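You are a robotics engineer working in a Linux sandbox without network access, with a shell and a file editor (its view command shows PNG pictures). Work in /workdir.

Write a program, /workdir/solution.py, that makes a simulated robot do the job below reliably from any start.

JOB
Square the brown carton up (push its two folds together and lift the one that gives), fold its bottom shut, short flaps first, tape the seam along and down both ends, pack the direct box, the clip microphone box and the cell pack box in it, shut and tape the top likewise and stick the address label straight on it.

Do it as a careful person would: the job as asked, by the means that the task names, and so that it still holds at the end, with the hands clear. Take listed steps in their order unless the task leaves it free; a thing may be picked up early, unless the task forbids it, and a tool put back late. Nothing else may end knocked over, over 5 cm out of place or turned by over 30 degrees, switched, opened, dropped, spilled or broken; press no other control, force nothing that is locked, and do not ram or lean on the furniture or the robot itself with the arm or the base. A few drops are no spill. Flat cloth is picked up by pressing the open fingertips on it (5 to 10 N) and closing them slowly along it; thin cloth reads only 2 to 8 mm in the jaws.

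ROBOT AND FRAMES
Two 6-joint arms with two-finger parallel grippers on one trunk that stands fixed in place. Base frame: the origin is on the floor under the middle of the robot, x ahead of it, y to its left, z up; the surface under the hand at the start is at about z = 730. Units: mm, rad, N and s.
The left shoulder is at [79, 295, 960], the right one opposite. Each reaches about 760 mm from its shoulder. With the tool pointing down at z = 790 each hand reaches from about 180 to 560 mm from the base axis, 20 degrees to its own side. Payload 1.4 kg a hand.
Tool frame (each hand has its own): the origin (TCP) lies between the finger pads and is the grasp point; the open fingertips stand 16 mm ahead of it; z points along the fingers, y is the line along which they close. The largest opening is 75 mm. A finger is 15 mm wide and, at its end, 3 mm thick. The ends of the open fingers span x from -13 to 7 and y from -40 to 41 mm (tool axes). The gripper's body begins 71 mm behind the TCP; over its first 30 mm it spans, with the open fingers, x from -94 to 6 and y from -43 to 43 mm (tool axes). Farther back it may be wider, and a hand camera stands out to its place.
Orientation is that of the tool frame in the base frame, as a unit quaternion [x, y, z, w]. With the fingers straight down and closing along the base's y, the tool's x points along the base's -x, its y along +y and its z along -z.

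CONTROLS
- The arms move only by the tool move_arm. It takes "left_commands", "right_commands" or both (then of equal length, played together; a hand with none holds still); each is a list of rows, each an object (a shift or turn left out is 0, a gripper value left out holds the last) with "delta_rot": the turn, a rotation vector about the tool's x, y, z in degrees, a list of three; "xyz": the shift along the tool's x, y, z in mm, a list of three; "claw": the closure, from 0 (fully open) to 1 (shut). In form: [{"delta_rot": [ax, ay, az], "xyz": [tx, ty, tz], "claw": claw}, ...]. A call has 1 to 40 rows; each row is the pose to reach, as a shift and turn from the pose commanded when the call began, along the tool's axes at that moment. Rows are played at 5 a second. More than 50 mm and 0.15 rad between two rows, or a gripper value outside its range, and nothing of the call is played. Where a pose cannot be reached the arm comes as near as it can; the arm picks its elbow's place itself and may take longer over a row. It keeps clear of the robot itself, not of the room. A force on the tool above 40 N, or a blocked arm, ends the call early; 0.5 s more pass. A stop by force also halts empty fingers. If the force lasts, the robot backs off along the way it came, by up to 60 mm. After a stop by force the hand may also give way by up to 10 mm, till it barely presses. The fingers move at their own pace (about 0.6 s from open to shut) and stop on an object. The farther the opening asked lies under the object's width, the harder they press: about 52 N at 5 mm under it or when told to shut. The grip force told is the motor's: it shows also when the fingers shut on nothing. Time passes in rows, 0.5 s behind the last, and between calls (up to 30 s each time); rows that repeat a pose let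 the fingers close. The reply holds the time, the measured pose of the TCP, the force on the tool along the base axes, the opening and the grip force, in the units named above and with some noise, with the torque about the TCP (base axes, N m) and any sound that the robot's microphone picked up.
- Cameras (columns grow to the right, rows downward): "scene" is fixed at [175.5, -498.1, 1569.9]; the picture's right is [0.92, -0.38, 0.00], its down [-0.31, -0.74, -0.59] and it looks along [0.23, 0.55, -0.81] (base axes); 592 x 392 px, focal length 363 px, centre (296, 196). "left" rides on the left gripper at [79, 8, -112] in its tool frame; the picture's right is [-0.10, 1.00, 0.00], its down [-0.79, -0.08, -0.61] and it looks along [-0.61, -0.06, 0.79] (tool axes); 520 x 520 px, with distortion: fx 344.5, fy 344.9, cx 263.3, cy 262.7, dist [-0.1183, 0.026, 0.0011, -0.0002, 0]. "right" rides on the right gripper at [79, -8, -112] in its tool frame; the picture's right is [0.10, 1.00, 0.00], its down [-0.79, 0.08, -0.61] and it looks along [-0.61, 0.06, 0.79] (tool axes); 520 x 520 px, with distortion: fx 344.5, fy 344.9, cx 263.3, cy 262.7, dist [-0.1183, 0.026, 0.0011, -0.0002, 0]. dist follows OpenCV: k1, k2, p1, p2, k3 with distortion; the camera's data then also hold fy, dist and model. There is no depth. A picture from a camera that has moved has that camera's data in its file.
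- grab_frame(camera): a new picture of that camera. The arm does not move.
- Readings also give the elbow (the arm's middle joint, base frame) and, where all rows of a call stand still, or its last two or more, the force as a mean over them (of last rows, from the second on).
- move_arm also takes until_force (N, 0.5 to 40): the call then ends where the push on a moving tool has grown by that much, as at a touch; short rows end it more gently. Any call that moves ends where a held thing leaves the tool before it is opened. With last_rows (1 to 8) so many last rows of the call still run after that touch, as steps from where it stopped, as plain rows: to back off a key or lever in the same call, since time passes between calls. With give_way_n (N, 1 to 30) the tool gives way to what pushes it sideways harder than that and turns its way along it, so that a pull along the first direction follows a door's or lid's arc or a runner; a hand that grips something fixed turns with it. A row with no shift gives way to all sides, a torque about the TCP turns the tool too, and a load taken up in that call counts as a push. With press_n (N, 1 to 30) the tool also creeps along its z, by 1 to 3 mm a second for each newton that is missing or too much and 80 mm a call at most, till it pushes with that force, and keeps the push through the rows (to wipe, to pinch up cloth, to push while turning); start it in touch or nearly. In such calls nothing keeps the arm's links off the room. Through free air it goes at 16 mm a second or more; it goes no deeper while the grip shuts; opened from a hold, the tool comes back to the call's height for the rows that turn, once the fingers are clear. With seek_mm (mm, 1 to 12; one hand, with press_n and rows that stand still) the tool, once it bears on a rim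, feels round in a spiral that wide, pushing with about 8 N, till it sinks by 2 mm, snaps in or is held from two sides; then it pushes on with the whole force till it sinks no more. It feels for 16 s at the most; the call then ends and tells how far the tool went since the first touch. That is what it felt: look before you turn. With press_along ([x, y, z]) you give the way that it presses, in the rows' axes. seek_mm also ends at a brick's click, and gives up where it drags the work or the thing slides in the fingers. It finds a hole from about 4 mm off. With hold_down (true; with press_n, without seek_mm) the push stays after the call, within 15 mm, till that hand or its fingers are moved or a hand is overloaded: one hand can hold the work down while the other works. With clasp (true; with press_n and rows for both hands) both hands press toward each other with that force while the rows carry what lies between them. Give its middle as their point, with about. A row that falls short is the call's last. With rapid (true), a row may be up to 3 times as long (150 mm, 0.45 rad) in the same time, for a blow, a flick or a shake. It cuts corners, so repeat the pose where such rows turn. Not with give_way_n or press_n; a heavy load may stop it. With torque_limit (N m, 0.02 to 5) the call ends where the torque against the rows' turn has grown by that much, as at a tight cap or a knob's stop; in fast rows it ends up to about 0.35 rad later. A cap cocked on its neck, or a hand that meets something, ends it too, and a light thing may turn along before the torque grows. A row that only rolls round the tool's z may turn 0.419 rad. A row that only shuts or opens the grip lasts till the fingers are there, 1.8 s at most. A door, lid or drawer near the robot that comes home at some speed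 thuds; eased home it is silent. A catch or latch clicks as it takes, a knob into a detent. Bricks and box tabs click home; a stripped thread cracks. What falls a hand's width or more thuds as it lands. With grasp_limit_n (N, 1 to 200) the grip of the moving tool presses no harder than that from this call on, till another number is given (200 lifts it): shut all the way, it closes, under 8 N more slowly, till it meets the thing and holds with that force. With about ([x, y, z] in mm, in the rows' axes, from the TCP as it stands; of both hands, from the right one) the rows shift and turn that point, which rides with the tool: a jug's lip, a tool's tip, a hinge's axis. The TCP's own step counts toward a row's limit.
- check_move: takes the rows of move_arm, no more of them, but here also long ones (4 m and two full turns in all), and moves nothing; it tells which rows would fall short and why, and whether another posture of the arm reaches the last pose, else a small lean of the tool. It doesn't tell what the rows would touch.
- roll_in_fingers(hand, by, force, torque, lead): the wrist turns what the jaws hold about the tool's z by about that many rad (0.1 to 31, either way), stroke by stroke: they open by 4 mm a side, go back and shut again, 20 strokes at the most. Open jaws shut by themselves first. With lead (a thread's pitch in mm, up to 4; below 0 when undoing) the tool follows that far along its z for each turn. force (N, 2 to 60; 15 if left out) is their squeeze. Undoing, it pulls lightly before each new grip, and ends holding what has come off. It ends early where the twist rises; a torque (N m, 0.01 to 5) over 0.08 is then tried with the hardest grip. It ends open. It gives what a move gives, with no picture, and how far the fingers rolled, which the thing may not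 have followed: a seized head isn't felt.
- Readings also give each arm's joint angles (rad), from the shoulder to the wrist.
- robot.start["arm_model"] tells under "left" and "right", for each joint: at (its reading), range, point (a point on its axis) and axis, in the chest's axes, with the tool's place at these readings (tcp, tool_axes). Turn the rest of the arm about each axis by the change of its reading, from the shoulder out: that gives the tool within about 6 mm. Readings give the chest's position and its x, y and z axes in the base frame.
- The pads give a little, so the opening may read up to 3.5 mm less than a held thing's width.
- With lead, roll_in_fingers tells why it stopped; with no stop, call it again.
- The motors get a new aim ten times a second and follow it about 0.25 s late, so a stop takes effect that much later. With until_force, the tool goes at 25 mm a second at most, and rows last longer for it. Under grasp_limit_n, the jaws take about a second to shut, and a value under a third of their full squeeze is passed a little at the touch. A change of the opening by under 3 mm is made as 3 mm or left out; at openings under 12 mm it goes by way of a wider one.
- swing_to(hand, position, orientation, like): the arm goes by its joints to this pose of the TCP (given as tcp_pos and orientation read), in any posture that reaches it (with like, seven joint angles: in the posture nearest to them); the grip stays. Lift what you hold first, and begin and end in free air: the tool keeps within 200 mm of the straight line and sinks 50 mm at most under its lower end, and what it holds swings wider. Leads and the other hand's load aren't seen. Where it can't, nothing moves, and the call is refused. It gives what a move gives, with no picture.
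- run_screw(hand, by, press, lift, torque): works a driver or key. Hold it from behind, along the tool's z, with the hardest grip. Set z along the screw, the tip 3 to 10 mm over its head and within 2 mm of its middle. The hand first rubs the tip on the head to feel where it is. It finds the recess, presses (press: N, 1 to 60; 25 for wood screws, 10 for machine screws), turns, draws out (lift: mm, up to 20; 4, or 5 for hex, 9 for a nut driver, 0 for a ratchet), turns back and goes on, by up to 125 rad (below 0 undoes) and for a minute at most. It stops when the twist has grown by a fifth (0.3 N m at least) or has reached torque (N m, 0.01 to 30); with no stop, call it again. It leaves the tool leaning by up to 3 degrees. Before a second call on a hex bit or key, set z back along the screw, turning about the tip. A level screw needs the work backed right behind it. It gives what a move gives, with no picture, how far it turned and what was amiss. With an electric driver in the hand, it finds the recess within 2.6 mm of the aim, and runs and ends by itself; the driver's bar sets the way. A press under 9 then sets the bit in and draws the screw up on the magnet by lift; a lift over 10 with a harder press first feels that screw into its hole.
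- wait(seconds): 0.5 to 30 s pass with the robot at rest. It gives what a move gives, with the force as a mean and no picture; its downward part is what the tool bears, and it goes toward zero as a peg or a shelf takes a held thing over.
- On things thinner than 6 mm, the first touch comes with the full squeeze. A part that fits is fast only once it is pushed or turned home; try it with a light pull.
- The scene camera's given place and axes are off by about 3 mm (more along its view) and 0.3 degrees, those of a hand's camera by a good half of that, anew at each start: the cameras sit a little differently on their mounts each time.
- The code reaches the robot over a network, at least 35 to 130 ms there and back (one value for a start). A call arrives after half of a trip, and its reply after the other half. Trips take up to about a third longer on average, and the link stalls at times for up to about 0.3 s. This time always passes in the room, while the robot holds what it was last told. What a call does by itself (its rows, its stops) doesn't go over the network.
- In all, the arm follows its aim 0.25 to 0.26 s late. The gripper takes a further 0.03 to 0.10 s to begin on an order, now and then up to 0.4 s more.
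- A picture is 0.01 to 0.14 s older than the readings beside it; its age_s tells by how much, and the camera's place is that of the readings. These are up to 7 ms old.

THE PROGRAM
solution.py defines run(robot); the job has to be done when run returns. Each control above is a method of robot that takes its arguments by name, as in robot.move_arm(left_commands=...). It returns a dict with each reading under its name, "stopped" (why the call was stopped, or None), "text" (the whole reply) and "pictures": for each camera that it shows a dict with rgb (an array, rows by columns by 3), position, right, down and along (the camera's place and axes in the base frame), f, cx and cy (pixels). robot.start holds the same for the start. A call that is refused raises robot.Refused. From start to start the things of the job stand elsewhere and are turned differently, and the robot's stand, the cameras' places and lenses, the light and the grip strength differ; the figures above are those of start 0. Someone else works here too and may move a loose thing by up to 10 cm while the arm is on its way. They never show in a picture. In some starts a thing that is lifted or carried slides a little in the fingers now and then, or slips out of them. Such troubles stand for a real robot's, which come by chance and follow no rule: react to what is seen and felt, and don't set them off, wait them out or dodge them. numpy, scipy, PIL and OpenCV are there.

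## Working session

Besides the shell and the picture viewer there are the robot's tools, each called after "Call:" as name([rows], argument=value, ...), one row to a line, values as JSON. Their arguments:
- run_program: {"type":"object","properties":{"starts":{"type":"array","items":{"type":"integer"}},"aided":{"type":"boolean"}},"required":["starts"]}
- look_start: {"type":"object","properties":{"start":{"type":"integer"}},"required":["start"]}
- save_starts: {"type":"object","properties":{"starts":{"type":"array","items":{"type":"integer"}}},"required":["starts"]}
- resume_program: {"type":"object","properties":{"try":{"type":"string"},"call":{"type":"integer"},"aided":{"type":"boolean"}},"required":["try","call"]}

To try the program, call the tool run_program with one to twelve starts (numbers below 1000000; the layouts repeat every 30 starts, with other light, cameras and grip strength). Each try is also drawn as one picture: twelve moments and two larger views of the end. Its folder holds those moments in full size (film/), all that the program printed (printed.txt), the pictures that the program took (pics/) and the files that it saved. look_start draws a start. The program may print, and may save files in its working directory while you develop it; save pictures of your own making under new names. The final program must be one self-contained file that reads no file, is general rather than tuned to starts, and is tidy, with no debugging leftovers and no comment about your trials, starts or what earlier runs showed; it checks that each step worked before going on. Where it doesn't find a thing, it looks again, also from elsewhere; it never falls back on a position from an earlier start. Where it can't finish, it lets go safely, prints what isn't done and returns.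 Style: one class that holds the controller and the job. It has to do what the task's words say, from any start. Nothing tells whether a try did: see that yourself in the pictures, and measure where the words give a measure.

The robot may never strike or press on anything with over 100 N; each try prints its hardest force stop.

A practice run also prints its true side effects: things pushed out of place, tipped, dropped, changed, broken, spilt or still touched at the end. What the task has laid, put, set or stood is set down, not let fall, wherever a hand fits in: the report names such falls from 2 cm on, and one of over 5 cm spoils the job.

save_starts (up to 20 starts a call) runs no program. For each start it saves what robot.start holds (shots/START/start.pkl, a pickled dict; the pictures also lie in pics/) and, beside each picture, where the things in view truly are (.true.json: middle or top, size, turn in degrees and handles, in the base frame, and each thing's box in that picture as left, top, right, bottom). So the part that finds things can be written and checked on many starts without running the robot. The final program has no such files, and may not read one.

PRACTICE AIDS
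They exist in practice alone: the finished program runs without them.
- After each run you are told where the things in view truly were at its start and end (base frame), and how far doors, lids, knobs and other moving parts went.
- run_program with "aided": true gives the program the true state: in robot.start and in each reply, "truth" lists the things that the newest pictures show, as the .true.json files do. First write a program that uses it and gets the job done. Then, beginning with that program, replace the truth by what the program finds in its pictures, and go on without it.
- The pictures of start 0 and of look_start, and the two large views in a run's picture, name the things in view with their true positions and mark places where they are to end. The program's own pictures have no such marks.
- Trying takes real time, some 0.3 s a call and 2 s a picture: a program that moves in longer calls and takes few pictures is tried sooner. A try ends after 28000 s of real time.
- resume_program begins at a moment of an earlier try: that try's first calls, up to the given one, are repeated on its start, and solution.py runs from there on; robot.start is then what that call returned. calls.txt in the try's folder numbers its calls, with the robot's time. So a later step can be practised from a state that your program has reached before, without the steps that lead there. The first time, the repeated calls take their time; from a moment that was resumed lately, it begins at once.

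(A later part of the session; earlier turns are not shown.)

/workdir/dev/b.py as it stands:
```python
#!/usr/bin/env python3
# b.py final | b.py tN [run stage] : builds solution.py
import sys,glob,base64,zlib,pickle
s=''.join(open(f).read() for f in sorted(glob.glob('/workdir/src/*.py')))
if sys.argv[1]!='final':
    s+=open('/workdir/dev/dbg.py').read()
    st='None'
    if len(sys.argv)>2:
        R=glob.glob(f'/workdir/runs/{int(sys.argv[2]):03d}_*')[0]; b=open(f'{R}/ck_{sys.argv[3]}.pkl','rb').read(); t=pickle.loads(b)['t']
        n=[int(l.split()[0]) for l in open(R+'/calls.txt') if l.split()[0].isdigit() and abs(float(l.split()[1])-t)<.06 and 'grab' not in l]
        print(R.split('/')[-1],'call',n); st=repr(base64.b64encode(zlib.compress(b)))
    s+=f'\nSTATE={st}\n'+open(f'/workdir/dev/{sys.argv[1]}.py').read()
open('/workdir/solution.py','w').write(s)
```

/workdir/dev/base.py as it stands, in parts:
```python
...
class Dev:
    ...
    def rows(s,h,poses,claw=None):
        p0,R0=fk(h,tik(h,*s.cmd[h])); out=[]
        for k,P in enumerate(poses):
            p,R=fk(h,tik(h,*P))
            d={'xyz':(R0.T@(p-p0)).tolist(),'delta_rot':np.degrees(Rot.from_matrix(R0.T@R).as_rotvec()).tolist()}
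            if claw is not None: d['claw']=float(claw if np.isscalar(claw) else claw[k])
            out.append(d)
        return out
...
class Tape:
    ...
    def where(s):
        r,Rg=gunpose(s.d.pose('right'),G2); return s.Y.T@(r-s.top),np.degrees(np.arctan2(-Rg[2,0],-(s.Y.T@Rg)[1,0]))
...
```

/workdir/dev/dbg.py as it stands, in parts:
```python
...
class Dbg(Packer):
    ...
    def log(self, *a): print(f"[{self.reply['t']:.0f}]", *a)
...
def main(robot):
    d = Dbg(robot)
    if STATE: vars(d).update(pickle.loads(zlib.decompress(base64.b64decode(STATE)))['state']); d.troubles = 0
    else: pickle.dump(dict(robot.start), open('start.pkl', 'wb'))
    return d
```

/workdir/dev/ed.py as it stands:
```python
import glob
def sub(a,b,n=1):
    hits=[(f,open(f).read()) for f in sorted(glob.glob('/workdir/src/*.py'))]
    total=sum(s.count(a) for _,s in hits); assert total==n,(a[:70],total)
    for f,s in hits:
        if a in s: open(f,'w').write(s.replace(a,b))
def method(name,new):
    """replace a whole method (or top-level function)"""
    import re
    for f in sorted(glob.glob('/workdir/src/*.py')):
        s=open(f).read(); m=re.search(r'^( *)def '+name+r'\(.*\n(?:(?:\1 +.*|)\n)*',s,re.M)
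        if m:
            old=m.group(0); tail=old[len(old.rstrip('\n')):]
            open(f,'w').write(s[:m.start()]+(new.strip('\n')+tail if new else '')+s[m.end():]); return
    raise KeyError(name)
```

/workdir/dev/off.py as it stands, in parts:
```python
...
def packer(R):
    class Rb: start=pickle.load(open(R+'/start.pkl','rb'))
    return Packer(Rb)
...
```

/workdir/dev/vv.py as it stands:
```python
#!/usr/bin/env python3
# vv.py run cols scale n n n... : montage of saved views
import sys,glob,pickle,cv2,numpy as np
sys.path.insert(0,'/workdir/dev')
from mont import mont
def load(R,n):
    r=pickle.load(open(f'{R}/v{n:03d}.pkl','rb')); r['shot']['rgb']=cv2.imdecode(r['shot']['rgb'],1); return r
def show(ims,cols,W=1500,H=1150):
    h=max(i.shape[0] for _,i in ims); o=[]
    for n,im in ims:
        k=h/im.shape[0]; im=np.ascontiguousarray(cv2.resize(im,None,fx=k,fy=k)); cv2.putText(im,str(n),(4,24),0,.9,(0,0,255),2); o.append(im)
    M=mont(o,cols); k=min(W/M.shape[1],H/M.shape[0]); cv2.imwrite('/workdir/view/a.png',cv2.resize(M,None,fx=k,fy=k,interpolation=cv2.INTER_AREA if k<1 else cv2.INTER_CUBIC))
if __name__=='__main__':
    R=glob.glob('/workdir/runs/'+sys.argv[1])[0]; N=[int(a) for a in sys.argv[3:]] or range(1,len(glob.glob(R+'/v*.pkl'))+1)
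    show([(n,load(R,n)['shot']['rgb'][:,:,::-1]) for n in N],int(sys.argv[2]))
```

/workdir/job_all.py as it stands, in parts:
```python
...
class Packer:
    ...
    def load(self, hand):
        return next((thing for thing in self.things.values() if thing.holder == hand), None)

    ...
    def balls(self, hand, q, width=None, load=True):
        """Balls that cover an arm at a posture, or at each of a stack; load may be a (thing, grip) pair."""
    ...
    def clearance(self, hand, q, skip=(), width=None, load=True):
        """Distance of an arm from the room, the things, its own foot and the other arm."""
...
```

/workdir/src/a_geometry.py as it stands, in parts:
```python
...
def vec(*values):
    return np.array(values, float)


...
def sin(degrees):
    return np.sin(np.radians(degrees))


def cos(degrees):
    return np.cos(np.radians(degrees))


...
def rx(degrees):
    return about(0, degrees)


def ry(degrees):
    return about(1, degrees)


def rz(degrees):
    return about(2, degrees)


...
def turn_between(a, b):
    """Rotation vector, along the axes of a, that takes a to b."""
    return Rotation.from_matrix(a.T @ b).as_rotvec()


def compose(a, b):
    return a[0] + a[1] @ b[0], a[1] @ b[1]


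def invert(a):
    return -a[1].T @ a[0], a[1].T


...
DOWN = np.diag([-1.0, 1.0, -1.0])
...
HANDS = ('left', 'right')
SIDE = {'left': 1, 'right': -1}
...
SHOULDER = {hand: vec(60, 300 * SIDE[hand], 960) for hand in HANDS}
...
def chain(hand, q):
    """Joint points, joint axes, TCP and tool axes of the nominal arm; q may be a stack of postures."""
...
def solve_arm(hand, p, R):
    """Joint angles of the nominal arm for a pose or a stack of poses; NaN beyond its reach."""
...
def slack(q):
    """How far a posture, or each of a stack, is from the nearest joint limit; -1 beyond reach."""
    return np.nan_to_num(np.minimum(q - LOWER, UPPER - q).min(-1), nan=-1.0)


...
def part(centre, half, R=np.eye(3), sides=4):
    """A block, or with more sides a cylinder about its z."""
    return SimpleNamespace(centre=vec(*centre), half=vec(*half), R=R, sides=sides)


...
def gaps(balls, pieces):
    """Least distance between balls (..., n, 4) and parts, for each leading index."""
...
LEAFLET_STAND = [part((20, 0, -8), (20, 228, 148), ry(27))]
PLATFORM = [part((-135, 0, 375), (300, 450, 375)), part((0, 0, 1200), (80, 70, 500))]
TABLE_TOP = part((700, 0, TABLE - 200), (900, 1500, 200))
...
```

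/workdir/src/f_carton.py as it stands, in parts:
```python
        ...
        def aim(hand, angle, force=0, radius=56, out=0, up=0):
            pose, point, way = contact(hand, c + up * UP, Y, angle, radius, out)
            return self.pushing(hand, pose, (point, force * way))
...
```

Call:
run_program(starts=[46,33,35,38], aided=true)

```text
start 46: the program ran to its end; ended at 309 s after 169 calls; force stops 0; side effects: post back bottom is still touched; picture: runs/070_start46/film.png
truly, at the start (base frame, mm): brown carton middle [438.0, -86.0, 732.0], turned -90.0 degrees; direct box middle [439.0, 210.0, 748.0], turned 133.0 degrees; brown carton inside top [393.0, -86.0, 803.0], turned -90.0 degrees; clip microphone box middle [405.0, 83.0, 746.0], turned -1.0 degrees; cell pack box middle [526.0, 56.0, 745.0], turned -176.0 degrees; address label middle [621.0, 104.0, 805.0], turned -90.0 degrees; brown carton back bottom flap middle [352.0, -226.0, 741.0], turned to 0.0 degrees (shut 90.0, open 0.0); brown carton front bottom flap middle [352.0, -86.0, 732.0], turned to 0.0 degrees (shut 90.0, open 0.0); brown carton back wall middle [438.0, -226.0, 741.0], turned to 178.0 degrees (shut 90.0, open 0.0); brown carton left bottom flap middle [356.0, -56.0, 738.0], turned to 0.0 degrees (shut 90.0, open 0.0); brown carton left wall middle [438.0, -56.0, 738.0], turned to 2.0 degrees (shut 90.0, open 0.0); brown carton back top flap middle [524.0, -226.0, 741.0], turned to 0.0 degrees (shut 90.0, open 0.0); brown carton front top flap middle [524.0, -86.0, 732.0], turned to 0.0 degrees (shut 90.0, open 0.0); brown carton left top flap middle [520.0, -56.0, 738.0], turned to 0.0 degrees (shut 90.0, open 0.0); blue tape gun middle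 [462.0, -472.0, 759.0], turned 10.0 degrees; label feeder middle [659.0, 104.0, 767.0], turned -90.0 degrees
truly, at the end (base frame, mm): brown carton middle [448.0, -83.0, 798.0], turned -91.0 degrees; direct box middle [327.0, 380.0, 748.0], turned -180.0 degrees; brown carton inside top [450.0, -82.0, 883.0], turned -91.0 degrees; clip microphone box middle [475.0, 381.0, 746.0], turned 0.0 degrees; cell pack box middle [295.0, 290.0, 745.0], turned -90.0 degrees; address label middle [621.0, 104.0, 805.0], turned -90.0 degrees; brown carton back bottom flap middle [454.0, -82.0, 966.0], turned to 0.8 degrees (shut 90.0, open 0.0); brown carton back wall middle [527.0, -85.0, 919.0], turned to 91.0 degrees (shut 90.0, open 0.0); brown carton left bottom flap middle [420.0, 20.0, 902.0], turned to 0.0 degrees (shut 90.0, open 0.0); brown carton right bottom flap middle [417.0, -184.0, 905.0], turned to -0.0 degrees (shut 90.0, open 0.0); brown carton front bottom flap middle [376.0, -81.0, 845.0], turned to 0.0 degrees (shut 90.0, open 0.0); brown carton left wall middle [489.0, 18.0, 857.0], turned to 89.0 degrees (shut 90.0, open 0.0); brown carton right wall middle [486.0, -186.0, 861.0], turned to 89.0 degrees (shut 90.0, open 0.0); brown carton back top flap middle [599.0, -87.0, 872.0], turned to 0.0 degrees (shut 90.0, open 0.0); brown carton left top flap middle [558.0, 15.0, 812.0], turned to 1.3 degrees (shut 90.0, open 0.0); brown carton front top flap middle [521.0, -86.0, 752.0], turned to 1.0 degrees (shut 90.0, open 0.0)
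truly, parts that move: brown carton back bottom flap turns from 90 (shut) to 0 (open) degrees: 0 at the start, -0.2 to 0.8 on the way, 0.8 at the end; brown carton front bottom flap turns from 90 (shut) to 0 (open) degrees: 0 at the start, 0 to 0 on the way, 0 at the end; brown carton back wall turns from 90 (shut) to 0 (open) degrees: 178 at the start, 45 to 178 on the way, 91 at the end; brown carton left bottom flap turns from 90 (shut) to 0 (open) degrees: 0 at the start, 0 to 0 on the way, 0 at the end; brown carton left wall turns from 90 (shut) to 0 (open) degrees: 2 at the start, 2 to 135 on the way, 89 at the end; brown carton back top flap turns from 90 (shut) to 0 (open) degrees: 0 at the start, 0 to 0 on the way, 0 at the end; brown carton front top flap turns from 90 (shut) to 0 (open) degrees: 0 at the start, 0 to 1 on the way, 1 at the end; brown carton left top flap turns from 90 (shut) to 0 (open) degrees: 0 at the start, 0 to 1.9 on the way, 1.3 at the end

start 33: the program ran to its end; ended at 115 s after 44 calls; force stops 0; side effects: none; picture: runs/070_start33/film.png
truly, at the start (base frame, mm): brown carton middle [538.0, -136.0, 732.0], turned -90.0 degrees; direct box middle [518.0, 104.0, 748.0], turned -93.0 degrees; brown carton inside top [493.0, -136.0, 803.0], turned -90.0 degrees; clip microphone box middle [439.0, 157.0, 746.0], turned -106.0 degrees; cell pack box middle [594.0, 23.0, 745.0], turned -115.0 degrees; address label middle [721.0, 54.0, 805.0], turned -90.0 degrees; brown carton front bottom flap middle [452.0, -136.0, 732.0], turned to 0.0 degrees (shut 90.0, open 0.0); brown carton left bottom flap middle [456.0, -106.0, 738.0], turned to 0.0 degrees (shut 90.0, open 0.0); brown carton back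 bottom flap middle [452.0, -276.0, 741.0], turned to 0.0 degrees (shut 90.0, open 0.0); brown carton left wall middle [538.0, -106.0, 738.0], turned to 2.0 degrees (shut 90.0, open 0.0); brown carton back wall middle [538.0, -276.0, 741.0], turned to 178.0 degrees (shut 90.0, open 0.0); brown carton left top flap middle [620.0, -106.0, 738.0], turned to 0.0 degrees (shut 90.0, open 0.0); brown carton front top flap middle [624.0, -136.0, 732.0], turned to 0.0 degrees (shut 90.0, open 0.0); brown carton back top flap middle [624.0, -276.0, 741.0], turned to 0.0 degrees (shut 90.0, open 0.0); label feeder middle [759.0, 54.0, 767.0], turned -90.0 degrees
truly, at the end (base frame, mm): brown carton middle [538.0, -136.0, 732.0], turned -90.0 degrees; direct box middle [518.0, 104.0, 748.0], turned -93.0 degrees; brown carton inside top [493.0, -136.0, 803.0], turned -90.0 degrees; clip microphone box middle [439.0, 157.0, 746.0], turned -106.0 degrees; cell pack box middle [594.0, 23.0, 745.0], turned -115.0 degrees; address label middle [721.0, 54.0, 805.0], turned -90.0 degrees
truly, parts that move: brown carton front bottom flap turns from 90 (shut) to 0 (open) degrees: 0 at the start, 0 to 0 on the way, 0 at the end; brown carton left bottom flap turns from 90 (shut) to 0 (open) degrees: 0 at the start, 0 to 0 on the way, 0 at the end; brown carton back bottom flap turns from 90 (shut) to 0 (open) degrees: 0 at the start, 0 to 0 on the way, 0 at the end; brown carton left wall turns from 90 (shut) to 0 (open) degrees: 2 at the start, 2 to 2 on the way, 2 at the end; brown carton back wall turns from 90 (shut) to 0 (open) degrees: 178 at the start, 178 to 178 on the way, 178 at the end; brown carton left top flap turns from 90 (shut) to 0 (open) degrees: 0 at the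 start, 0 to 0 on the way, 0 at the end; brown carton front top flap turns from 90 (shut) to 0 (open) degrees: 0 at the start, 0 to 0 on the way, 0 at the end; brown carton back top flap turns from 90 (shut) to 0 (open) degrees: 0 at the start, 0 to 0 on the way, 0 at the end

start 35: the program ran to its end; ended at 225 s after 129 calls; force stops 0; side effects: none; picture: runs/070_start35/film.png
truly, at the start (base frame, mm): direct box middle [407.0, 251.0, 748.0], turned -124.0 degrees; brown carton inside top [412.0, -170.0, 803.0], turned -96.0 degrees; clip microphone box middle [346.0, 73.0, 746.0], turned -77.0 degrees; cell pack box middle [552.0, 100.0, 745.0], turned 179.0 degrees; address label middle [651.0, 95.0, 805.0], turned -86.0 degrees; brown carton left bottom flap middle [378.0, -137.0, 738.0], turned to 0.0 degrees (shut 90.0, open 0.0); brown carton front bottom flap middle [371.0, -166.0, 732.0], turned to 0.0 degrees (shut 90.0, open 0.0); brown carton back bottom flap middle [356.0, -305.0, 741.0], turned to 0.0 degrees (shut 90.0, open 0.0); brown carton left wall middle [460.0, -145.0, 738.0], turned to 2.0 degrees (shut 90.0, open 0.0); brown carton back wall middle [442.0, -314.0, 741.0], turned to 178.0 degrees (shut 90.0, open 0.0); brown carton left top flap middle [542.0, -154.0, 738.0], turned to 0.0 degrees (shut 90.0, open 0.0); brown carton front top flap middle [543.0, -184.0, 732.0], turned to 0.0 degrees (shut 90.0, open 0.0); brown carton back top flap middle [528.0, -323.0, 741.0], turned to 0.0 degrees (shut 90.0, open 0.0)
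truly, at the end (base frame, mm): direct box middle [321.0, 349.0, 748.0], turned -179.0 degrees; brown carton inside top [353.0, -110.0, 803.0], turned -98.0 degrees; clip microphone box middle [527.0, 321.0, 746.0], turned -89.0 degrees; cell pack box middle [438.0, 350.0, 745.0], turned -180.0 degrees; address label middle [651.0, 95.0, 805.0], turned -86.0 degrees; brown carton back bottom flap middle [293.0, -243.0, 741.0], turned to 0.0 degrees (shut 90.0, open 0.0); brown carton front bottom flap middle [312.0, -104.0, 732.0], turned to 0.0 degrees (shut 90.0, open 0.0); brown carton back wall middle [378.0, -255.0, 741.0], turned to 178.0 degrees (shut 90.0, open 0.0); brown carton left bottom flap middle [320.0, -75.0, 738.0], turned to 0.0 degrees (shut 90.0, open 0.0); brown carton left wall middle [401.0, -86.0, 738.0], turned to 2.0 degrees (shut 90.0, open 0.0); brown carton back top flap middle [464.0, -266.0, 740.0], turned to 0.5 degrees (shut 90.0, open 0.0); brown carton front top flap middle [483.0, -128.0, 732.0], turned to -0.0 degrees (shut 90.0, open 0.0); brown carton left top flap middle [483.0, -97.0, 738.0], turned to 0.4 degrees (shut 90.0, open 0.0); label feeder middle [688.0, 97.0, 767.0], turned -86.0 degrees; blue tape gun middle [484.0, -556.0, 759.0], turned 40.0 degrees
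truly, parts that move: brown carton left bottom flap turns from 90 (shut) to 0 (open) degrees: 0 at the start, 0 to 0 on the way, 0 at the end; brown carton front bottom flap turns from 90 (shut) to 0 (open) degrees: 0 at the start, 0 to 0 on the way, 0 at the end; brown carton back bottom flap turns from 90 (shut) to 0 (open) degrees: 0 at the start, 0 to 0 on the way, 0 at the end; brown carton left wall turns from 90 (shut) to 0 (open) degrees: 2 at the start, 2 to 2 on the way, 2 at the end; brown carton back wall turns from 90 (shut) to 0 (open) degrees: 178 at the start, 178 to 178 on the way, 178 at the end; brown carton left top flap turns from 90 (shut) to 0 (open) degrees: 0 at the start, 0 to 0.4 on the way, 0.4 at the end; brown carton front top flap turns from 90 (shut) to 0 (open) degrees: 0 at the start, 0 to 0 on the way, -0 at the end; brown carton back top flap turns from 90 (shut) to 0 (open) degrees: 0 at the start, 0 to 0.5 on the way, 0.5 at the end

start 38: the program ran to its end; ended at 189 s after 103 calls; force stops 0; side effects: clip microphone box was let fall 5 cm into its place; picture: runs/070_start38/film.png
truly, at the start (base frame, mm): brown carton middle [488.0, -136.0, 732.0], turned -90.0 degrees; direct box middle [565.0, 63.0, 748.0], turned -118.0 degrees; brown carton inside top [443.0, -136.0, 803.0], turned -90.0 degrees; clip microphone box middle [341.0, 125.0, 746.0], turned -95.0 degrees; cell pack box middle [547.0, 190.0, 745.0], turned 5.0 degrees; address label middle [671.0, 54.0, 805.0], turned -90.0 degrees; brown carton front bottom flap middle [402.0, -136.0, 732.0], turned to 0.0 degrees (shut 90.0, open 0.0); brown carton left bottom flap middle [406.0, -106.0, 738.0], turned to 0.0 degrees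 (shut 90.0, open 0.0); brown carton back bottom flap middle [402.0, -276.0, 741.0], turned to 0.0 degrees (shut 90.0, open 0.0); brown carton right bottom flap middle [405.0, -306.0, 734.0], turned to -0.0 degrees (shut 90.0, open 0.0); brown carton left wall middle [488.0, -106.0, 738.0], turned to 2.0 degrees (shut 90.0, open 0.0); brown carton back wall middle [488.0, -276.0, 741.0], turned to 178.0 degrees (shut 90.0, open 0.0); brown carton right wall middle [488.0, -306.0, 734.0], turned to 2.0 degrees (shut 90.0, open 0.0); brown carton left top flap middle [570.0, -106.0, 738.0], turned to 0.0 degrees (shut 90.0, open 0.0); brown carton front top flap middle [574.0, -136.0, 732.0], turned to 0.0 degrees (shut 90.0, open 0.0); label feeder middle [709.0, 54.0, 767.0], turned -90.0 degrees
truly, at the end (base frame, mm): brown carton middle [488.0, -136.0, 732.0], turned -90.0 degrees; direct box middle [565.0, 63.0, 748.0], turned -118.0 degrees; clip microphone box middle [387.0, 165.0, 746.0], turned -74.0 degrees; address label middle [671.0, 54.0, 805.0], turned -90.0 degrees; brown carton left wall middle [488.0, -106.0, 738.0], turned to 2.0 degrees (shut 90.0, open 0.0); label feeder middle [709.0, 54.0, 767.0], turned -90.0 degrees; brown carton left top flap middle [570.0, -106.0, 738.0], turned to 0.0 degrees (shut 90.0, open 0.0); brown carton front top flap middle [574.0, -136.0, 732.0], turned to 0.0 degrees (shut 90.0, open 0.0); blue tape gun middle [457.0, -618.0, 759.0], turned 30.0 degrees; brown carton right bottom flap middle [405.0, -306.0, 734.0], turned to -0.0 degrees (shut 90.0, open 0.0); brown carton back bottom flap middle [402.0, -276.0, 741.0], turned to 0.0 degrees (shut 90.0, open 0.0)
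truly, parts that move: brown carton front bottom flap turns from 90 (shut) to 0 (open) degrees: 0 at the start, 0 to 0 on the way, 0 at the end; brown carton left bottom flap turns from 90 (shut) to 0 (open) degrees: 0 at the start, 0 to 0 on the way, 0 at the end; brown carton back bottom flap turns from 90 (shut) to 0 (open) degrees: 0 at the start, 0 to 0 on the way, 0 at the end; brown carton right bottom flap turns from 90 (shut) to 0 (open) degrees: -0 at the start, -0 to -0 on the way, -0 at the end; brown carton left wall turns from 90 (shut) to 0 (open) degrees: 2 at the start, 2 to 2 on the way, 2 at the end; brown carton back wall turns from 90 (shut) to 0 (open) degrees: 178 at the start, 178 to 178 on the way, 178 at the end; brown carton right wall turns from 90 (shut) to 0 (open) degrees: 2 at the start, 2 to 2 on the way, 2 at the end; brown carton left top flap turns from 90 (shut) to 0 (open) degrees: 0 at the start, 0 to 0 on the way, 0 at the end
```

```bash
cd /workdir; cat > dev/l.sh <<'E'
#!/bin/bash
# l.sh [lines] [run] : logs of the last run call
N=${2:-$(ls /workdir/runs | tail -1 | cut -c1-3)}
for R in /workdir/runs/${N}_*; do echo "#### ${R##*/}"; grep -v "${SKIP:-^$}" $R/log.txt | tail -${1:-200} | cut -c1-${W:-210}; tail -4 $R/printed.txt | cut -c1-200; done
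E
dev/l.sh 14
```

```text
#### 070_start33
[0] == 0 find the things cpu0
[99] == 1 make room cpu16
[99] take right gun
[99] TROUBLE the right hand cannot reach [ 495. -553.  817.] ['prepare', 'ready_gun', 'carry_gun', 'f', 'take', 'approach', 'travel', 'posture']
[99] end cpu18 {'tape': '(429 -86 3)', 'pack': '(432 45 0)', 'square': '(428 -220 -16)'}
{'centre': [721.0, 54.0, 805.0], 'yaw': -90.0, 'tilt': 0, 'foot_top_z': [804.0, 806.0]}
#### 070_start35
[174]  grip cell p v37 m0.93 d3.5 by(0 0 0) 0deg (437 350 794) e(-1 0 1)
[180] take left clip microphone box
[193]  grip clip m v42 m0.92 d2.0 by(0 0 0) 0deg (348 75 807) e(2 2 0)
[193] set_down left (530 320 746)
[195]  grip clip m v43 m0.93 d2.1 by(-2 0 1) 1deg (530 322 800) e(3 1 -5)
[201] == 2 square the carton cpu23
[205]  see carton s46,r47 ok m0.98 d0.6 (450 -246 736) y-6 s2 e(0 -1 0)(0 0 0) a2 b0/-0/0/0 t0/?/0/0
[210]  see carton s48,r49 ok m0.98 d0.6 (464 -210 736) y-18 s2 e(0 -2 0)(0 0 0) a2 b0/?/0/0 t0/?/-0/0
[215]  see carton s50 ok m0.98 d1.3 (462 -209 736) y-19 s2 e(-2 -1 0)(0 0 -1) a2 b0/?/0/0 t0/?/-0/0
[222]  see carton s51 ok m0.91 d1.4 (386 -186 736) y-8 s2 e(-1 -1 0)(0 0 -1) a2 b0/?/0/0 t0/?/-0/0
[224] EXTRA {'right hand out of reach, approached as far as the arm can': "row 8 (row 8: the arm would meet the robot's body; short by 21.0 mm and 0.0 rad)"} ['square', 'move_flat_carton', 'approach', 'travel',
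[224] TROUBLE the right arm did not arrive ['square', 'move_flat_carton', 'approach', 'travel', 'follow']
[224] end cpu25 {'tape': '(440 -86 3)', 'pack': '(410 45 0)', 'square': '(417 -160 0)'}
{'centre': [651.0, 95.0, 805.0], 'yaw': -86.0, 'tilt': 0, 'foot_top_z': [804.0, 806.0]}
#### 070_start38
[126] set_down right (450 -620 759)
[128]  grip gun v25 m0.60 d6.6 by(0 0 0) 0deg (450 -621 812) e(-6 -3 2)
[138] take left cell pack box
[151] STOP stopped in row 6 (left hand): the held thing left the tool; the commanded pose is now the measured one ['park_boxes', 'transfer', 'f', 'take', 'move']
[164]  grip cell p v34 m0.93 d3.4 by(0 0 0) 0deg (540 189 802) e(-4 -2 0)
[164] set_down left (350 350 744)
[167]  grip cell p v35 m0.93 d3.0 by(0 0 0) 0deg (348 350 795) e(-2 -2 3)
[172] take left clip microphone box
[186]  grip clip m v40 m0.98 d2.0 by(0 0 0) 0deg (338 125 806) e(-3 -1 1)
[186] set_down left (470 350 746)
[188] STOP stopped in row 5 (left hand): the held thing left the tool; the commanded pose is now the measured one ['transfer', 'f', 'set_down', 'travel', 'follow']
[189] TROUBLE a move was stopped: stopped in row 5 (left hand): the held thing left the tool; the commanded pose is now the measured one ['prepare', 'park_boxes', 'transfer', 'f', 'set_down', 'travel', 'follow'
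[189] end cpu24 {'tape': '(428 -92 3)', 'pack': '(410 45 0)', 'square': '(393 -172 0)'}
{'centre': [671.0, 54.0, 805.0], 'yaw': -90.0, 'tilt': 0, 'foot_top_z': [804.0, 806.0]}
#### 070_start46
[187] take left cell pack box
[200]  grip cell p v42 m0.96 d2.8 by(0 0 0) 0deg (517 56 804) e(-7 -2 1)
[200] set_down left (290 290 744)
[204]  grip cell p v43 m0.93 d3.1 by(0 0 0) 0deg (291 290 796) e(-5 0 3)
[210] == 2 square the carton cpu23
[210] raise_fold
[217]  see carton s46,l47,r48 ok m0.90 d0.7 (427 -155 736) y-1 s2 e(-11 1 0)(0 0 -1) a2 b0/-0/0/0 t0/-0/0/0
[293]  see carton s49,r50 ok m0.94 d1.0 (429 -81 804) y-0 s91 e(-10 1 0)(0 0 0) a92 b0/-0/0/0 t?/-0/0/0
[293] == 3 shut and tape the bottom cpu24
[293] tip_by_flap (440 -86 730)
[299]  see carton s51,r52 ok m0.89 d0.8 (430 -82 804) y-0 s91 e(-8 0 0)(0 0 0) a92 b0/-0/0/0 t1/-0/0/0
[309] TROUBLE the right hand cannot reach [512. -78. 971.] ['shut_bottom', 'turn_to', 'f', 'tip_by_flap', 'move', 'posture']
[309] end cpu25 {'tape': '(440 -86 3)', 'pack': '(420 39 0)', 'square': '(429 -157 0)'}
{'centre': [621.0, 104.0, 805.0], 'yaw': -90.0, 'tilt': 0, 'foot_top_z': [804.0, 806.0]}
```

```bash
cd /workdir; cat > dev/t3.py <<'E'
def run(robot):
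    d = main(robot); import re; out = []; rng = d.random; d.unseen = []
    for it in range(260):
        hand = HANDS[it % 2]; s = SIDE[hand]; Q = []
        while len(Q) < 6:
            n = 400
            r, az, z, hd, pitch, lean, roll = rng.uniform((120, -85, 735, -40, -50, -50, -118), (520, 70, 1150, 40, 90, 50, 118), (n, 7)).T
            p = SHOULDER[hand] * (1, 1, 0) + np.c_[r * cos(az * s), r * sin(az * s), z]
            q = solve_arm(hand, p, rz(az * s + hd) @ ry(-pitch) @ rx(lean) @ rz(roll) @ DOWN); q = q[slack(q) > 0.02]
            c = d.clearance(hand, q, ('table',)); Q += list(q[(c > -12) & (c < 45)])
        for q in Q[:3]:
            o = invert(chain(hand, d.aim[hand])[2:]); rows = []
            for k in np.linspace(0, 1, 9)[1:]:
                p, R = compose(o, chain(hand, d.aim[hand] * (1 - k) + q * k)[2:]); rows.append({'xyz': p.tolist(), 'delta_rot': np.degrees(turn_between(np.eye(3), R)).tolist()})
            try: r = robot.check_move(**{hand + '_commands': rows})
            except robot.Refused as e: print(e); continue
            out.append((hand, dict(d.aim), q, r['text']))
            if len(out) < 6: print(r['text'][:500])
    pickle.dump(out, open('cm.pkl', 'wb'))
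E
python3 dev/b.py t3
```

```text
(no output)
```

Call:
run_program(starts=[1])

```text
start 1: the program ran to its end; ended at 55 s after 780 calls; force stops 0; side effects: none; picture: runs/071_start1/film.png
truly, at the start (base frame, mm): brown carton middle [422.0, -107.0, 732.0], turned 0.0 degrees; direct box middle [501.0, 58.0, 748.0], turned -10.0 degrees; brown carton inside top [422.0, -151.0, 803.0], turned 0.0 degrees; clip microphone box middle [306.0, 127.0, 746.0], turned -127.0 degrees; cell pack box middle [489.0, 185.0, 745.0], turned -161.0 degrees; address label middle [644.0, 152.0, 805.0], turned -113.0 degrees; brown carton left bottom flap middle [392.0, -189.0, 738.0], turned to 0.0 degrees (shut 90.0, open 0.0); brown carton left wall middle [392.0, -107.0, 738.0], turned to 2.0 degrees (shut 90.0, open 0.0); brown carton front bottom flap middle [423.0, -193.0, 732.0], turned to 0.0 degrees (shut 90.0, open 0.0); brown carton left top flap middle [392.0, -24.0, 738.0], turned to 0.0 degrees (shut 90.0, open 0.0); brown carton front top flap middle [422.0, -20.0, 732.0], turned to 0.0 degrees (shut 90.0, open 0.0); brown carton back wall middle [562.0, -106.0, 741.0], turned to 178.0 degrees (shut 90.0, open 0.0); brown carton back bottom flap middle [562.0, -193.0, 741.0], turned to 0.0 degrees (shut 90.0, open 0.0); brown carton back top flap middle [562.0, -20.0, 741.0], turned to 0.0 degrees (shut 90.0, open 0.0); blue tape gun middle [462.0, -462.0, 759.0], turned 31.0 degrees; carton leaflet middle [765.0, -215.0, 863.0], turned -89.0 degrees
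truly, at the end (base frame, mm): brown carton middle [422.0, -107.0, 732.0], turned 0.0 degrees; direct box middle [501.0, 58.0, 748.0], turned -10.0 degrees; brown carton inside top [422.0, -151.0, 803.0], turned 0.0 degrees; clip microphone box middle [306.0, 127.0, 746.0], turned -127.0 degrees; cell pack box middle [489.0, 185.0, 745.0], turned -161.0 degrees; address label middle [644.0, 152.0, 805.0], turned -113.0 degrees; brown carton left bottom flap middle [392.0, -189.0, 738.0], turned to 0.0 degrees (shut 90.0, open 0.0); brown carton left wall middle [392.0, -107.0, 738.0], turned to 2.0 degrees (shut 90.0, open 0.0); brown carton front bottom flap middle [423.0, -193.0, 732.0], turned to 0.0 degrees (shut 90.0, open 0.0); brown carton left top flap middle [392.0, -24.0, 738.0], turned to 0.0 degrees (shut 90.0, open 0.0); brown carton front top flap middle [422.0, -20.0, 732.0], turned to 0.0 degrees (shut 90.0, open 0.0); brown carton back wall middle [562.0, -106.0, 741.0], turned to 178.0 degrees (shut 90.0, open 0.0); brown carton back bottom flap middle [562.0, -193.0, 741.0], turned to 0.0 degrees (shut 90.0, open 0.0); brown carton back top flap middle [562.0, -20.0, 741.0], turned to 0.0 degrees (shut 90.0, open 0.0); blue tape gun middle [462.0, -462.0, 759.0], turned 31.0 degrees; carton leaflet middle [765.0, -215.0, 863.0], turned -89.0 degrees
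truly, parts that move: brown carton left bottom flap turns from 90 (shut) to 0 (open) degrees: 0 at the start, 0 to 0 on the way, 0 at the end; brown carton left wall turns from 90 (shut) to 0 (open) degrees: 2 at the start, 2 to 2 on the way, 2 at the end; brown carton front bottom flap turns from 90 (shut) to 0 (open) degrees: 0 at the start, 0 to 0 on the way, 0 at the end; brown carton left top flap turns from 90 (shut) to 0 (open) degrees: 0 at the start, 0 to 0 on the way, 0 at the end; brown carton front top flap turns from 90 (shut) to 0 (open) degrees: 0 at the start, 0 to 0 on the way, 0 at the end; brown carton back wall turns from 90 (shut) to 0 (open) degrees: 178 at the start, 178 to 178 on the way, 178 at the end; brown carton back bottom flap turns from 90 (shut) to 0 (open) degrees: 0 at the start, 0 to 0 on the way, 0 at the end; brown carton back top flap turns from 90 (shut) to 0 (open) degrees: 0 at the start, 0 to 0 on the way, 0 at the end
```

```bash
cd /workdir; head -c 1200 runs/071_start1/log.txt; cd dev; cat > o7.py <<'E'
from off import *
import re
D=pickle.load(open('/workdir/runs/071_start1/cm.pkl','rb')); P=packer('/workdir/runs/071_start1'); P.unseen=[]
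rows=[]
for hand,aim,q,t in D:
    P.aim=aim
    bad={int(a):(b,float(c)) for a,b,c in re.findall(r"row (\d+): ([^;]*); short by ([\d.]+) mm",t)}
    first=min(bad) if bad else 9
    for k in range(1,min(first,8)+1):
        qq=aim[hand]*(1-k/8)+q*k/8; rows.append((hand,qq,P.clearance(hand,qq,('table',)),bad.get(k),aim))
import collections
print(len(rows),collections.Counter(r[3][0] if r[3] else None for r in rows))
for lo,hi in((-50,-10),(-10,0),(0,8),(8,16),(16,25),(25,35),(35,50),(50,999)):
    s=[r for r in rows if lo<=r[2]<hi]; print(lo,hi,len(s),sum(bool(r[3]) for r in s))
for r in sorted([r for r in rows if r[3]],key=lambda r:-r[2])[:25]:
    pts,_,p,R=chain(r[0],r[1]); cam=p+R@vec(79,8*SIDE[r[0]],-112); print(r[0][0],np.degrees(r[1]).round(),f'c{r[2]:.0f}',r[3][1],'tcp',p.round(),'cam',cam.round(),'W',pts[4].round(),'E',pts[2].round())
pickle.dump(rows,open('/tmp/rows.pkl','wb'))
E
python3 o7.py
```

```text
left hand would fall short: row 8 (row 8: the arm would meet the other arm; short by 8.0 mm and 0.035 rad; another posture of the arm reaches the last pose)
every row is in reach
every row is in reach
every row is in reach
every row is in reach
5974 Counter({None: 5665, "the arm would meet the robot's body": 256, 'the arm would meet the other arm': 51, 'joint 3 at its end (1 is at the shoulder)': 1, 'joint 6 at its end (1 is at the shoulder)': 1})
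-50 -10 31 8
-10 0 103 33
0 8 143 35
8 16 181 40
16 25 274 53
25 35 390 52
35 50 638 61
50 999 4214 27
l [-55.  24. 122.  62.  84.  48.] c80 12.0 tcp [202. 417. 839.] cam [237. 395. 970.] W [220. 529. 968.] E [ 132.  403. 1202.]
l [ 38.  -3. 152.  13. 129.  75.] c80 8.0 tcp [296. 208. 822.] cam [187. 130. 852.] W [224. 173. 974.] E [  66.  296. 1224.]
l [ 50.  34. 101.  76.  87.  22.] c72 7.0 tcp [187. 110. 863.] cam [170. 106. 999.] W [284.  35. 984.] E [ 169.  171. 1178.]
r [-74.  19. 141.   6.  37. -10.] c71 35.0 tcp [ 252. -501.  814.] cam [ 130. -447.  845.] W [ 135. -553.  928.] E [  90. -401. 1210.]
r [ 42.  27. 120.  67.  83. -34.] c71 30.0 tcp [ 182. -194.  841.] cam [ 230. -238.  962.] W [ 271. -110.  961.] E [ 165. -206. 1195.]
r [ 44.   5. 136.  31.  66. -41.] c71 4.0 tcp [ 206. -100.  830.] cam [ 227. -216.  900.] W [ 242. -123.  997.] E [  91. -270. 1223.]
l [ 31.   7. 154.  -5.  79.  32.] c68 12.0 tcp [248. 124. 783.] cam [144. 171. 859.] W [249. 187. 943.] E [ 105.  273. 1222.]
l [-52. -12. 157.  23.  64.  76.] c67 15.0 tcp [265. 382. 852.] cam [245. 328. 977.] W [165. 436. 981.] E [  38.  271. 1218.]
r [-55.  25. 133.  54.  62.  60.] c65 17.0 tcp [ 237. -362.  833.] cam [ 259. -384.  967.] W [ 196. -498.  931.] E [ 136. -410. 1198.]
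r [-28.   3. 139.  51. 123.  94.] c64 19.0 tcp [ 193. -433.  836.] cam [ 261. -325.  886.] W [ 249. -402.  996.] E [  90. -316. 1224.]
r [ 48.  12. 149. -23.  89.  29.] c64 28.0 tcp [272. -25. 806.] cam [ 164. -103.  839.] W [ 234. -104.  954.] E [ 108. -246. 1219.]
r [ 41. -12. 160.  -4. 124.  45.] c64 12.0 tcp [ 299. -182.  841.] cam [ 164. -161.  856.] W [ 204. -176.  984.] E [  32. -324. 1218.]
r [ 54.  32. 126. -15.  86.  58.] c64 27.0 tcp [277.  79. 777.] cam [169.  23. 840.] W [269. -16. 921.] E [ 155. -171. 1184.]
r [ 31.   6. 138.  41.  48. -45.] c63 25.0 tcp [ 177. -127.  845.] cam [ 200. -254.  890.] W [ 261. -180.  985.] E [ 102. -275. 1222.]
r [-25.  32. 138.   2. 125. -10.] c62 13.0 tcp [ 237. -497.  742.] cam [ 176. -416.  835.] W [ 304. -416.  878.] E [ 205. -369. 1183.]
r [ 42.  27. 111.  64.  66.  43.] c62 9.0 tcp [172. -68. 866.] cam [ 164.  -79. 1002.] W [297. -84. 983.] E [ 164. -205. 1195.]
r [ 51.  43. 113.  70.  97. -48.] c62 16.0 tcp [ 207. -205.  811.] cam [ 279. -196.  927.] W [251. -67. 903.] E [ 186. -146. 1154.]
l [-26.  14. 150.  -6.  86. -20.] c61 14.0 tcp [295. 419. 759.] cam [179. 409. 833.] W [273. 404. 929.] E [ 135.  336. 1216.]
l [47. 39. 99. 80. 75. 22.] c60 18.0 tcp [168.  97. 867.] cam [ 179.   95. 1004.] W [298.  43. 966.] E [ 186.  164. 1166.]
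r [-30.  42. 119.  72.  41. -80.] c59 3.0 tcp [ 244. -295.  818.] cam [ 182. -417.  831.] W [ 297. -437.  898.] E [ 231. -399. 1155.]
l [ 12.  12. 153.  -6.  86.  27.] c58 13.0 tcp [289. 219. 758.] cam [179. 221. 839.] W [276. 253. 926.] E [ 135.  284. 1218.]
l [ 47.  22. 116.  53.  64.  -2.] c56 16.0 tcp [172.  73. 851.] cam [176. 156. 960.] W [274.  69. 990.] E [ 142.  212. 1204.]
l [ 38.   9. 138.  59.  46. -97.] c54 27.0 tcp [131. 139. 845.] cam [234. 228. 861.] W [229. 169. 982.] E [ 109.  263. 1221.]
r [ 51.  23. 148. -44.  87.  50.] c53 32.0 tcp [280.  33. 806.] cam [162. -32. 828.] W [239. -82. 927.] E [ 139. -204. 1203.]
r [-74.  21. 123.  71.  58. -36.] c53 23.0 tcp [ 165. -426.  876.] cam [  63. -444.  965.] W [ 134. -556.  983.] E [  92. -410. 1206.]
```

```bash
cd /workdir/dev; cat > o8.py <<'E'
from off import *
from scipy.optimize import minimize
rows=[r for r in pickle.load(open('/tmp/rows.pkl','rb')) if not r[3] or 'body' in r[3][0]]; P=packer('/workdir/runs/071_start1')
B=np.array([P.balls(r[0],r[1],75,None) for r in rows]); y=np.array([bool(r[3]) for r in rows]); short=np.array([r[3][1] if r[3] else 0 for r in rows])
B[np.array([r[0]=='right' for r in rows]),:,1]*=-1
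c=np.array([r[2] for r in rows]); keep=(c>0); B=B[keep];y=y[keep];short=short[keep]; rows=[r for r,k in zip(rows,keep) if k]
B=B[:,7:]
def g(x,BB=B): return gaps(BB,[part((x[0]-400,0,x[2]-400),(400,x[1],400))])
def loss(x): d=g(x)-x[3]; return np.log1p(np.exp(np.clip(np.where(y,d,-d)/6,-30,30))).sum()
for x0 in([200,500,820,0],[165,450,750,60],[180,600,800,20]):
    r=minimize(loss,x0,method='Nelder-Mead',options=dict(maxfev=500)); d=g(r.x)-r.x[3]; print(r.x,r.fun,(d[y]>0).sum(),(d[~y]<0).sum(),y.sum())
for i in list(np.argsort(-np.where(y,d,-999))[:10])+list(np.argsort(np.where(~y,d,999))[:10]):
    rr=rows[i]; pts,_,p,R=chain(rr[0],rr[1]); cam=p+R@vec(79,8*SIDE[rr[0]],-112); print(rr[0][0],y[i],f'd{d[i]:.0f}',short[i],'tcp',p.round(),'cam',cam.round(),'W',pts[4].round(),np.degrees(rr[1]).round())
E
OMP_NUM_THREADS=1 python3 o8.py
```

```text
[159.3 431.5 849.3   0. ] 163.8427153184066 28 15 224
[148.  422.  838.6  12.7] 159.56722705050828 26 14 224
[158.6 761.8 848.7  -3.4] 346.49668156738767 52 45 224
r True d89 5.0 tcp [ 256. -368.  923.] cam [ 148. -301.  974.] W [ 248. -216. 1005.] [ 24.  -2. 141.  49. 152.  15.]
r True d86 7.0 tcp [ 267. -391.  949.] cam [ 151. -317.  957.] W [ 166. -357. 1085.] [-28. -53. 154.  26.  88.  16.]
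l True d30 3.0 tcp [274. 152. 889.] cam [143. 168. 924.] W [154.  34. 923.] [ 71.  34. 121.  63. 164.  36.]
l True d22 4.0 tcp [239. 291. 888.] cam [286. 223. 997.] W [219. 126. 932.] [ 47.  31. 129.  74. 126. -53.]
r True d15 4.0 tcp [ 195. -335.  866.] cam [ 253. -325.  990.] W [ 265. -199.  945.] [ 26.  25. 132.  68. 112. -47.]
r True d11 10.0 tcp [ 152. -219.  848.] cam [ 213. -340.  871.] W [ 256. -268.  977.] [  9.  11. 139.  68.  53. -97.]
r True d11 4.0 tcp [ 168. -136.  888.] cam [  44. -106.  938.] W [ 100. -169. 1043.] [ 73. -34. 153.  46. 123. 100.]
l True d11 8.0 tcp [280. 336. 904.] cam [286. 458. 966.] W [160. 458. 918.] [-58.  32. 140.  74.  29.  86.]
l True d10 7.0 tcp [164. 124. 871.] cam [ 85.  92. 978.] W [ 200.  128. 1039.] [ 51.  -5. 134.  53.  94.  74.]
l True d8 8.0 tcp [296. 208. 822.] cam [187. 130. 852.] W [224. 173. 974.] [ 38.  -3. 152.  13. 129.  75.]
r False d-88 0.0 tcp [ 175. -557.  739.] cam [ 203. -456.  828.] W [  97. -516.  887.] [-80.  25. 156. -29.  79.  63.]
r False d-87 0.0 tcp [ 142. -500.  747.] cam [ 178. -461.  874.] W [  57. -514.  896.] [-91.  22. 150.   7.  74.  67.]
r False d-73 0.0 tcp [ 189. -504.  759.] cam [ 213. -451.  883.] W [ 117. -541.  911.] [-77.  23. 141.  15.  76.  62.]
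l False d-70 0.0 tcp [195. 491. 780.] cam [193. 488. 917.] W [ 72. 540. 889.] [-87.  30. 139.  25.  57.  69.]
l False d-68 0.0 tcp [172. 529. 750.] cam [ 96. 631. 803.] W [203. 631. 885.] [-67.  53.  96.  71.  71. -95.]
l False d-53 0.0 tcp [152. 494. 772.] cam [197. 444. 892.] W [195. 577. 917.] [-64.  35. 118.  48. 100.  39.]
l False d-52 0.0 tcp [181. 529. 746.] cam [214. 410. 806.] W [169. 482. 911.] [-59.  16. 157. -17. 107.  54.]
r False d-46 0.0 tcp [ 182. -463.  817.] cam [  65. -419.  874.] W [  83. -536.  937.] [-84.  18. 139.  34.  44. -29.]
r False d-41 0.0 tcp [ 259. -470.  774.] cam [ 263. -525.  899.] W [ 152. -582.  849.] [-72.  50. 116.  51.  52.  72.]
l False d-39 0.0 tcp [159. 525. 776.] cam [ 43. 547. 846.] W [125. 498. 942.] [-72.   6. 153.   7.  67. -85.]
```

```bash
cd /workdir/dev; python3 - <<'E'
from ed import *
sub("part((-135, 0, 375), (300, 450, 375))","part((-135, 0, 426), (300, 440, 426))")
E
OMP_NUM_THREADS=1 python3 o7.py | head -24; cd ..; export OMP_NUM_THREADS=1 OPENBLAS_NUM_THREADS=1; cat dev/o1.py; cd dev; python3 o1.py '070*' - 
```

```text
5974 Counter({None: 5665, "the arm would meet the robot's body": 256, 'the arm would meet the other arm': 51, 'joint 3 at its end (1 is at the shoulder)': 1, 'joint 6 at its end (1 is at the shoulder)': 1})
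-50 -10 207 177
-10 0 197 77
0 8 205 16
8 16 236 11
16 25 326 14
25 35 401 8
35 50 594 5
50 999 3807 0
r [ 63.  27.  85.  83. 133.  99.] c47 16.0 tcp [288. -38. 939.] cam [174.  34. 965.] W [ 230.   28. 1087.] E [ 124. -176. 1195.]
l [54. 36. 88. 62. 89. -4.] c43 28.0 tcp [260.  19. 854.] cam [235.  83. 973.] W [ 295.  -29. 1016.] E [ 161.  158. 1174.]
r [  36.   -4.  166.  -52.   29. -102.] c38 10.0 tcp [243. -14. 948.] cam [ 338. -111.  966.] W [ 224. -181.  982.] E [  62. -298. 1223.]
r [ 54.  36. 103.  21. 116. -33.] c38 13.0 tcp [382. -13. 818.] cam [320. -92. 912.] W [298.  31. 961.] E [ 162. -158. 1174.]
r [ 54.  30.  95.  58. 101.  -1.] c37 9.0 tcp [280. -49. 866.] cam [ 227. -102.  981.] W [ 283.   12. 1027.] E [ 147. -178. 1190.]
l [ 50.  35.  99.  25. 108. -27.] c35 27.0 tcp [392.  17. 819.] cam [330. 101. 909.] W [328. -16. 975.] E [ 172.  168. 1175.]
r [ 56.  26. 104.  32.  88. -22.] c34 23.0 tcp [290.  21. 841.] cam [268. -85. 926.] W [ 274.   18. 1012.] E [ 136. -187. 1197.]
r [ 57.  45. 106. -22. 132.  25.] c32 37.0 tcp [420.  81. 799.] cam [288.  48. 783.] W [295.  65. 916.] E [ 171. -127. 1148.]
l [ 51.  36.  87.  56. 111. -17.] c31 24.0 tcp [350.  54. 862.] cam [295. 104. 977.] W [ 319.  -23. 1013.] E [ 170.  162. 1173.]
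r [ 60.  28. 116.   4.  86.  79.] c30 23.0 tcp [239. 121. 822.] cam [139.  85. 909.] W [247.  26. 965.] E [ 132. -174. 1192.]
l [ 44.  49.  71.  80.  90. -23.] c28 5.0 tcp [317.  71. 853.] cam [323. 119. 981.] W [372.  -6. 996.] E [ 216.  147. 1134.]
r [ 49.  40.  86.  55. 118.  32.] c28 5.0 tcp [352. -47. 836.] cam [244. -47. 920.] W [335.  20. 994.] E [ 183. -156. 1163.]
l [49. 40. 79. 68. 96. 60.] c25 24.0 tcp [295.  -1. 856.] cam [216. -25. 965.] W [ 338.  -20. 1021.] E [ 185.  157. 1162.]
r [ 56.  35.  95.  58. 113.  74.] c25 9.0 tcp [278. -24. 825.] cam [175.  23. 903.] W [277.  21. 991.] E [ 156. -158. 1176.]
l [ 47.  40.  88.  42. 112.  25.] c23 24.0 tcp [379.  24. 819.] cam [270.  44. 900.] W [355. -16. 985.] E [ 190.  161. 1162.]
from off import *
def one(R):
    P=packer(R); t=time.process_time(); V,T=views(P,R,range(1,22) if len(glob.glob(R+'/v*.pkl'))>21 else range(1,len(glob.glob(R+'/v*.pkl'))+1)); P.recognise(V)
    o=f"{R.split('_')[-1][5:]:>3} {time.process_time()-t:.0f}s"
    c=carton_truth(T); k=P.things['carton']; o+=f" C{(k.p-c[0])[:2]}{wrap(bearing(k.R[:,0])-bearing(c[1][:,0])):.1f}/{k.match:.2f}"
    for n,tn in NAMES.items():
        k=P.things.get(n)
        if not k: o+=f' {n[:2]} MISSING'; continue
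        if tn not in T: o+=f' {n[:2]} ?'; continue
        o+=f" {n[:2]}{(k.p-T[tn]['centre'])[:2].round()}{wrap(bearing(k.R[:,0])-T[tn]['yaw']-90*(n=='leaflet'),180 if n in BOXES else 360):.0f}/{k.match:.1f}"
    o+=f" T{P.table.p[:2].round()}{bearing(P.table.R[:,0]):.0f}/{P.table.match:.1f}"
    if len(sys.argv)>2 and sys.argv[2]!='-': show([(n,draw(P,V[int(n)-1])) for n in sys.argv[2:]],3)
    if len(sys.argv)>2:
        for h in HANDS: e=P.error[h]; o+=f"\n   {h[0]} dq{np.degrees(e[:6])} b{np.degrees(e[6:9])}{e[9:12]} c{np.degrees(e[12:15])}{e[15:]}"
    pickle.dump((P.error,P.things,P.table,T),open(R+'/survey.pkl','wb'))
    return ' '.join(o.replace('. ',' ').replace('.]',']').replace('[ ','[').split(' ')).replace('  ',' ').replace('0.','.')
if __name__=='__main__':
    from multiprocessing import Pool
    RR=sorted(glob.glob('/workdir/runs/'+sys.argv[1]),key=lambda r:int(r.split('start')[-1]))
    for o in (map(one,RR) if len(RR)==1 else Pool(2).imap(one,RR)): print(o,flush=True)
 33 13s C[2 -.6]-.2/.95 gu[1 -1]-1/.8 fe[2 -2]-0/.7 le[-38 -34]0/.0 di[4 -0]0/.9 cl[4 0]0/.9 ce[3 -0]1/.9 T[350 394]-0/.6
  l dq[.3 -.2 -.5 2.5 .6 -1.6] b[.2 -.6 -0 ][16.5 -1 -4.6] c[-.1 -0 -0 ][.4 -.3 -.5]
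  r dq[-.2 -.9 -.2 -2.5 -.4 -.7] b[-.1 -.2 -0 ][-8  .2 -2.1] c[-0 0 0][.6 .4 1.2]
 35 13s C[-.6 -2.3]-.2/.96 gu[-2 -3]1/.7 fe[-1 -2]-1/.6 le[-43  3]-1/.0 di[1 -2]-1/.9 cl[1 -1]-0/.8 ce[-1 -2]-1/.9 T[246 393]0/.5
  l dq[.4 -0  .3 -3.5 1.4 .4] b[-.1 -.5 -0 ][-7.7 -1.2 2.5] c[-0 0 0][-.1 -.4 -4 ]
  r dq[.1 -.2 .1 1.2 .3 -4.1] b[.1 -.5 0 ][8.9 .6 .4] c[-0 0 -0][.6 .8 .9]
 38 14s C[-5.4 -4.1]-.2/.95 gu[-7 -2]-1/.8 fe[-8 -8]-75/.4 le ? di[-31 -558]-38/.4 cl[-5 -2]0/1.0 ce[-5 -2]-0/.9 T[295 391]-0/.4
  l dq[-.5 -.3 -.2 -.6 -1.6 2.4] b[.3 -.6 0 ][-3.8 1 -1 ] c[.1 0 -0 ][.9 .1 .8]
  r dq[-.2 -.3 .4 -.3 -0  1 ] b[-.1 -.8 -0 ][-1.2 -2.5 -1.3] c[-.1 0  0 ][-.1 1.4 .6]
 46 12s C[-9.1 -.6]-.3/.94 gu[-12  2]-0/.7 fe[-11 -2]-1/.6 le[-50  2]0/.0 di[-8 -0]-0/1.0 cl[-8 -1]0/.9 ce[-8 -0]0/.9 T[240 442]-0/.6
  l dq[-.2 .1 -.3 3.2 -1.7 -.2] b[.2 -.9 0 ][8.2 2.8 -4.4] c[0 0 0][.3 -.5 1.2]
  r dq[.4 .5 -.5 4.6 1 -0 ] b[-.1 -.9 0 ][12.2 2 -4 ] c[-0  .1 0 ][1.3 -.1 .9]
```

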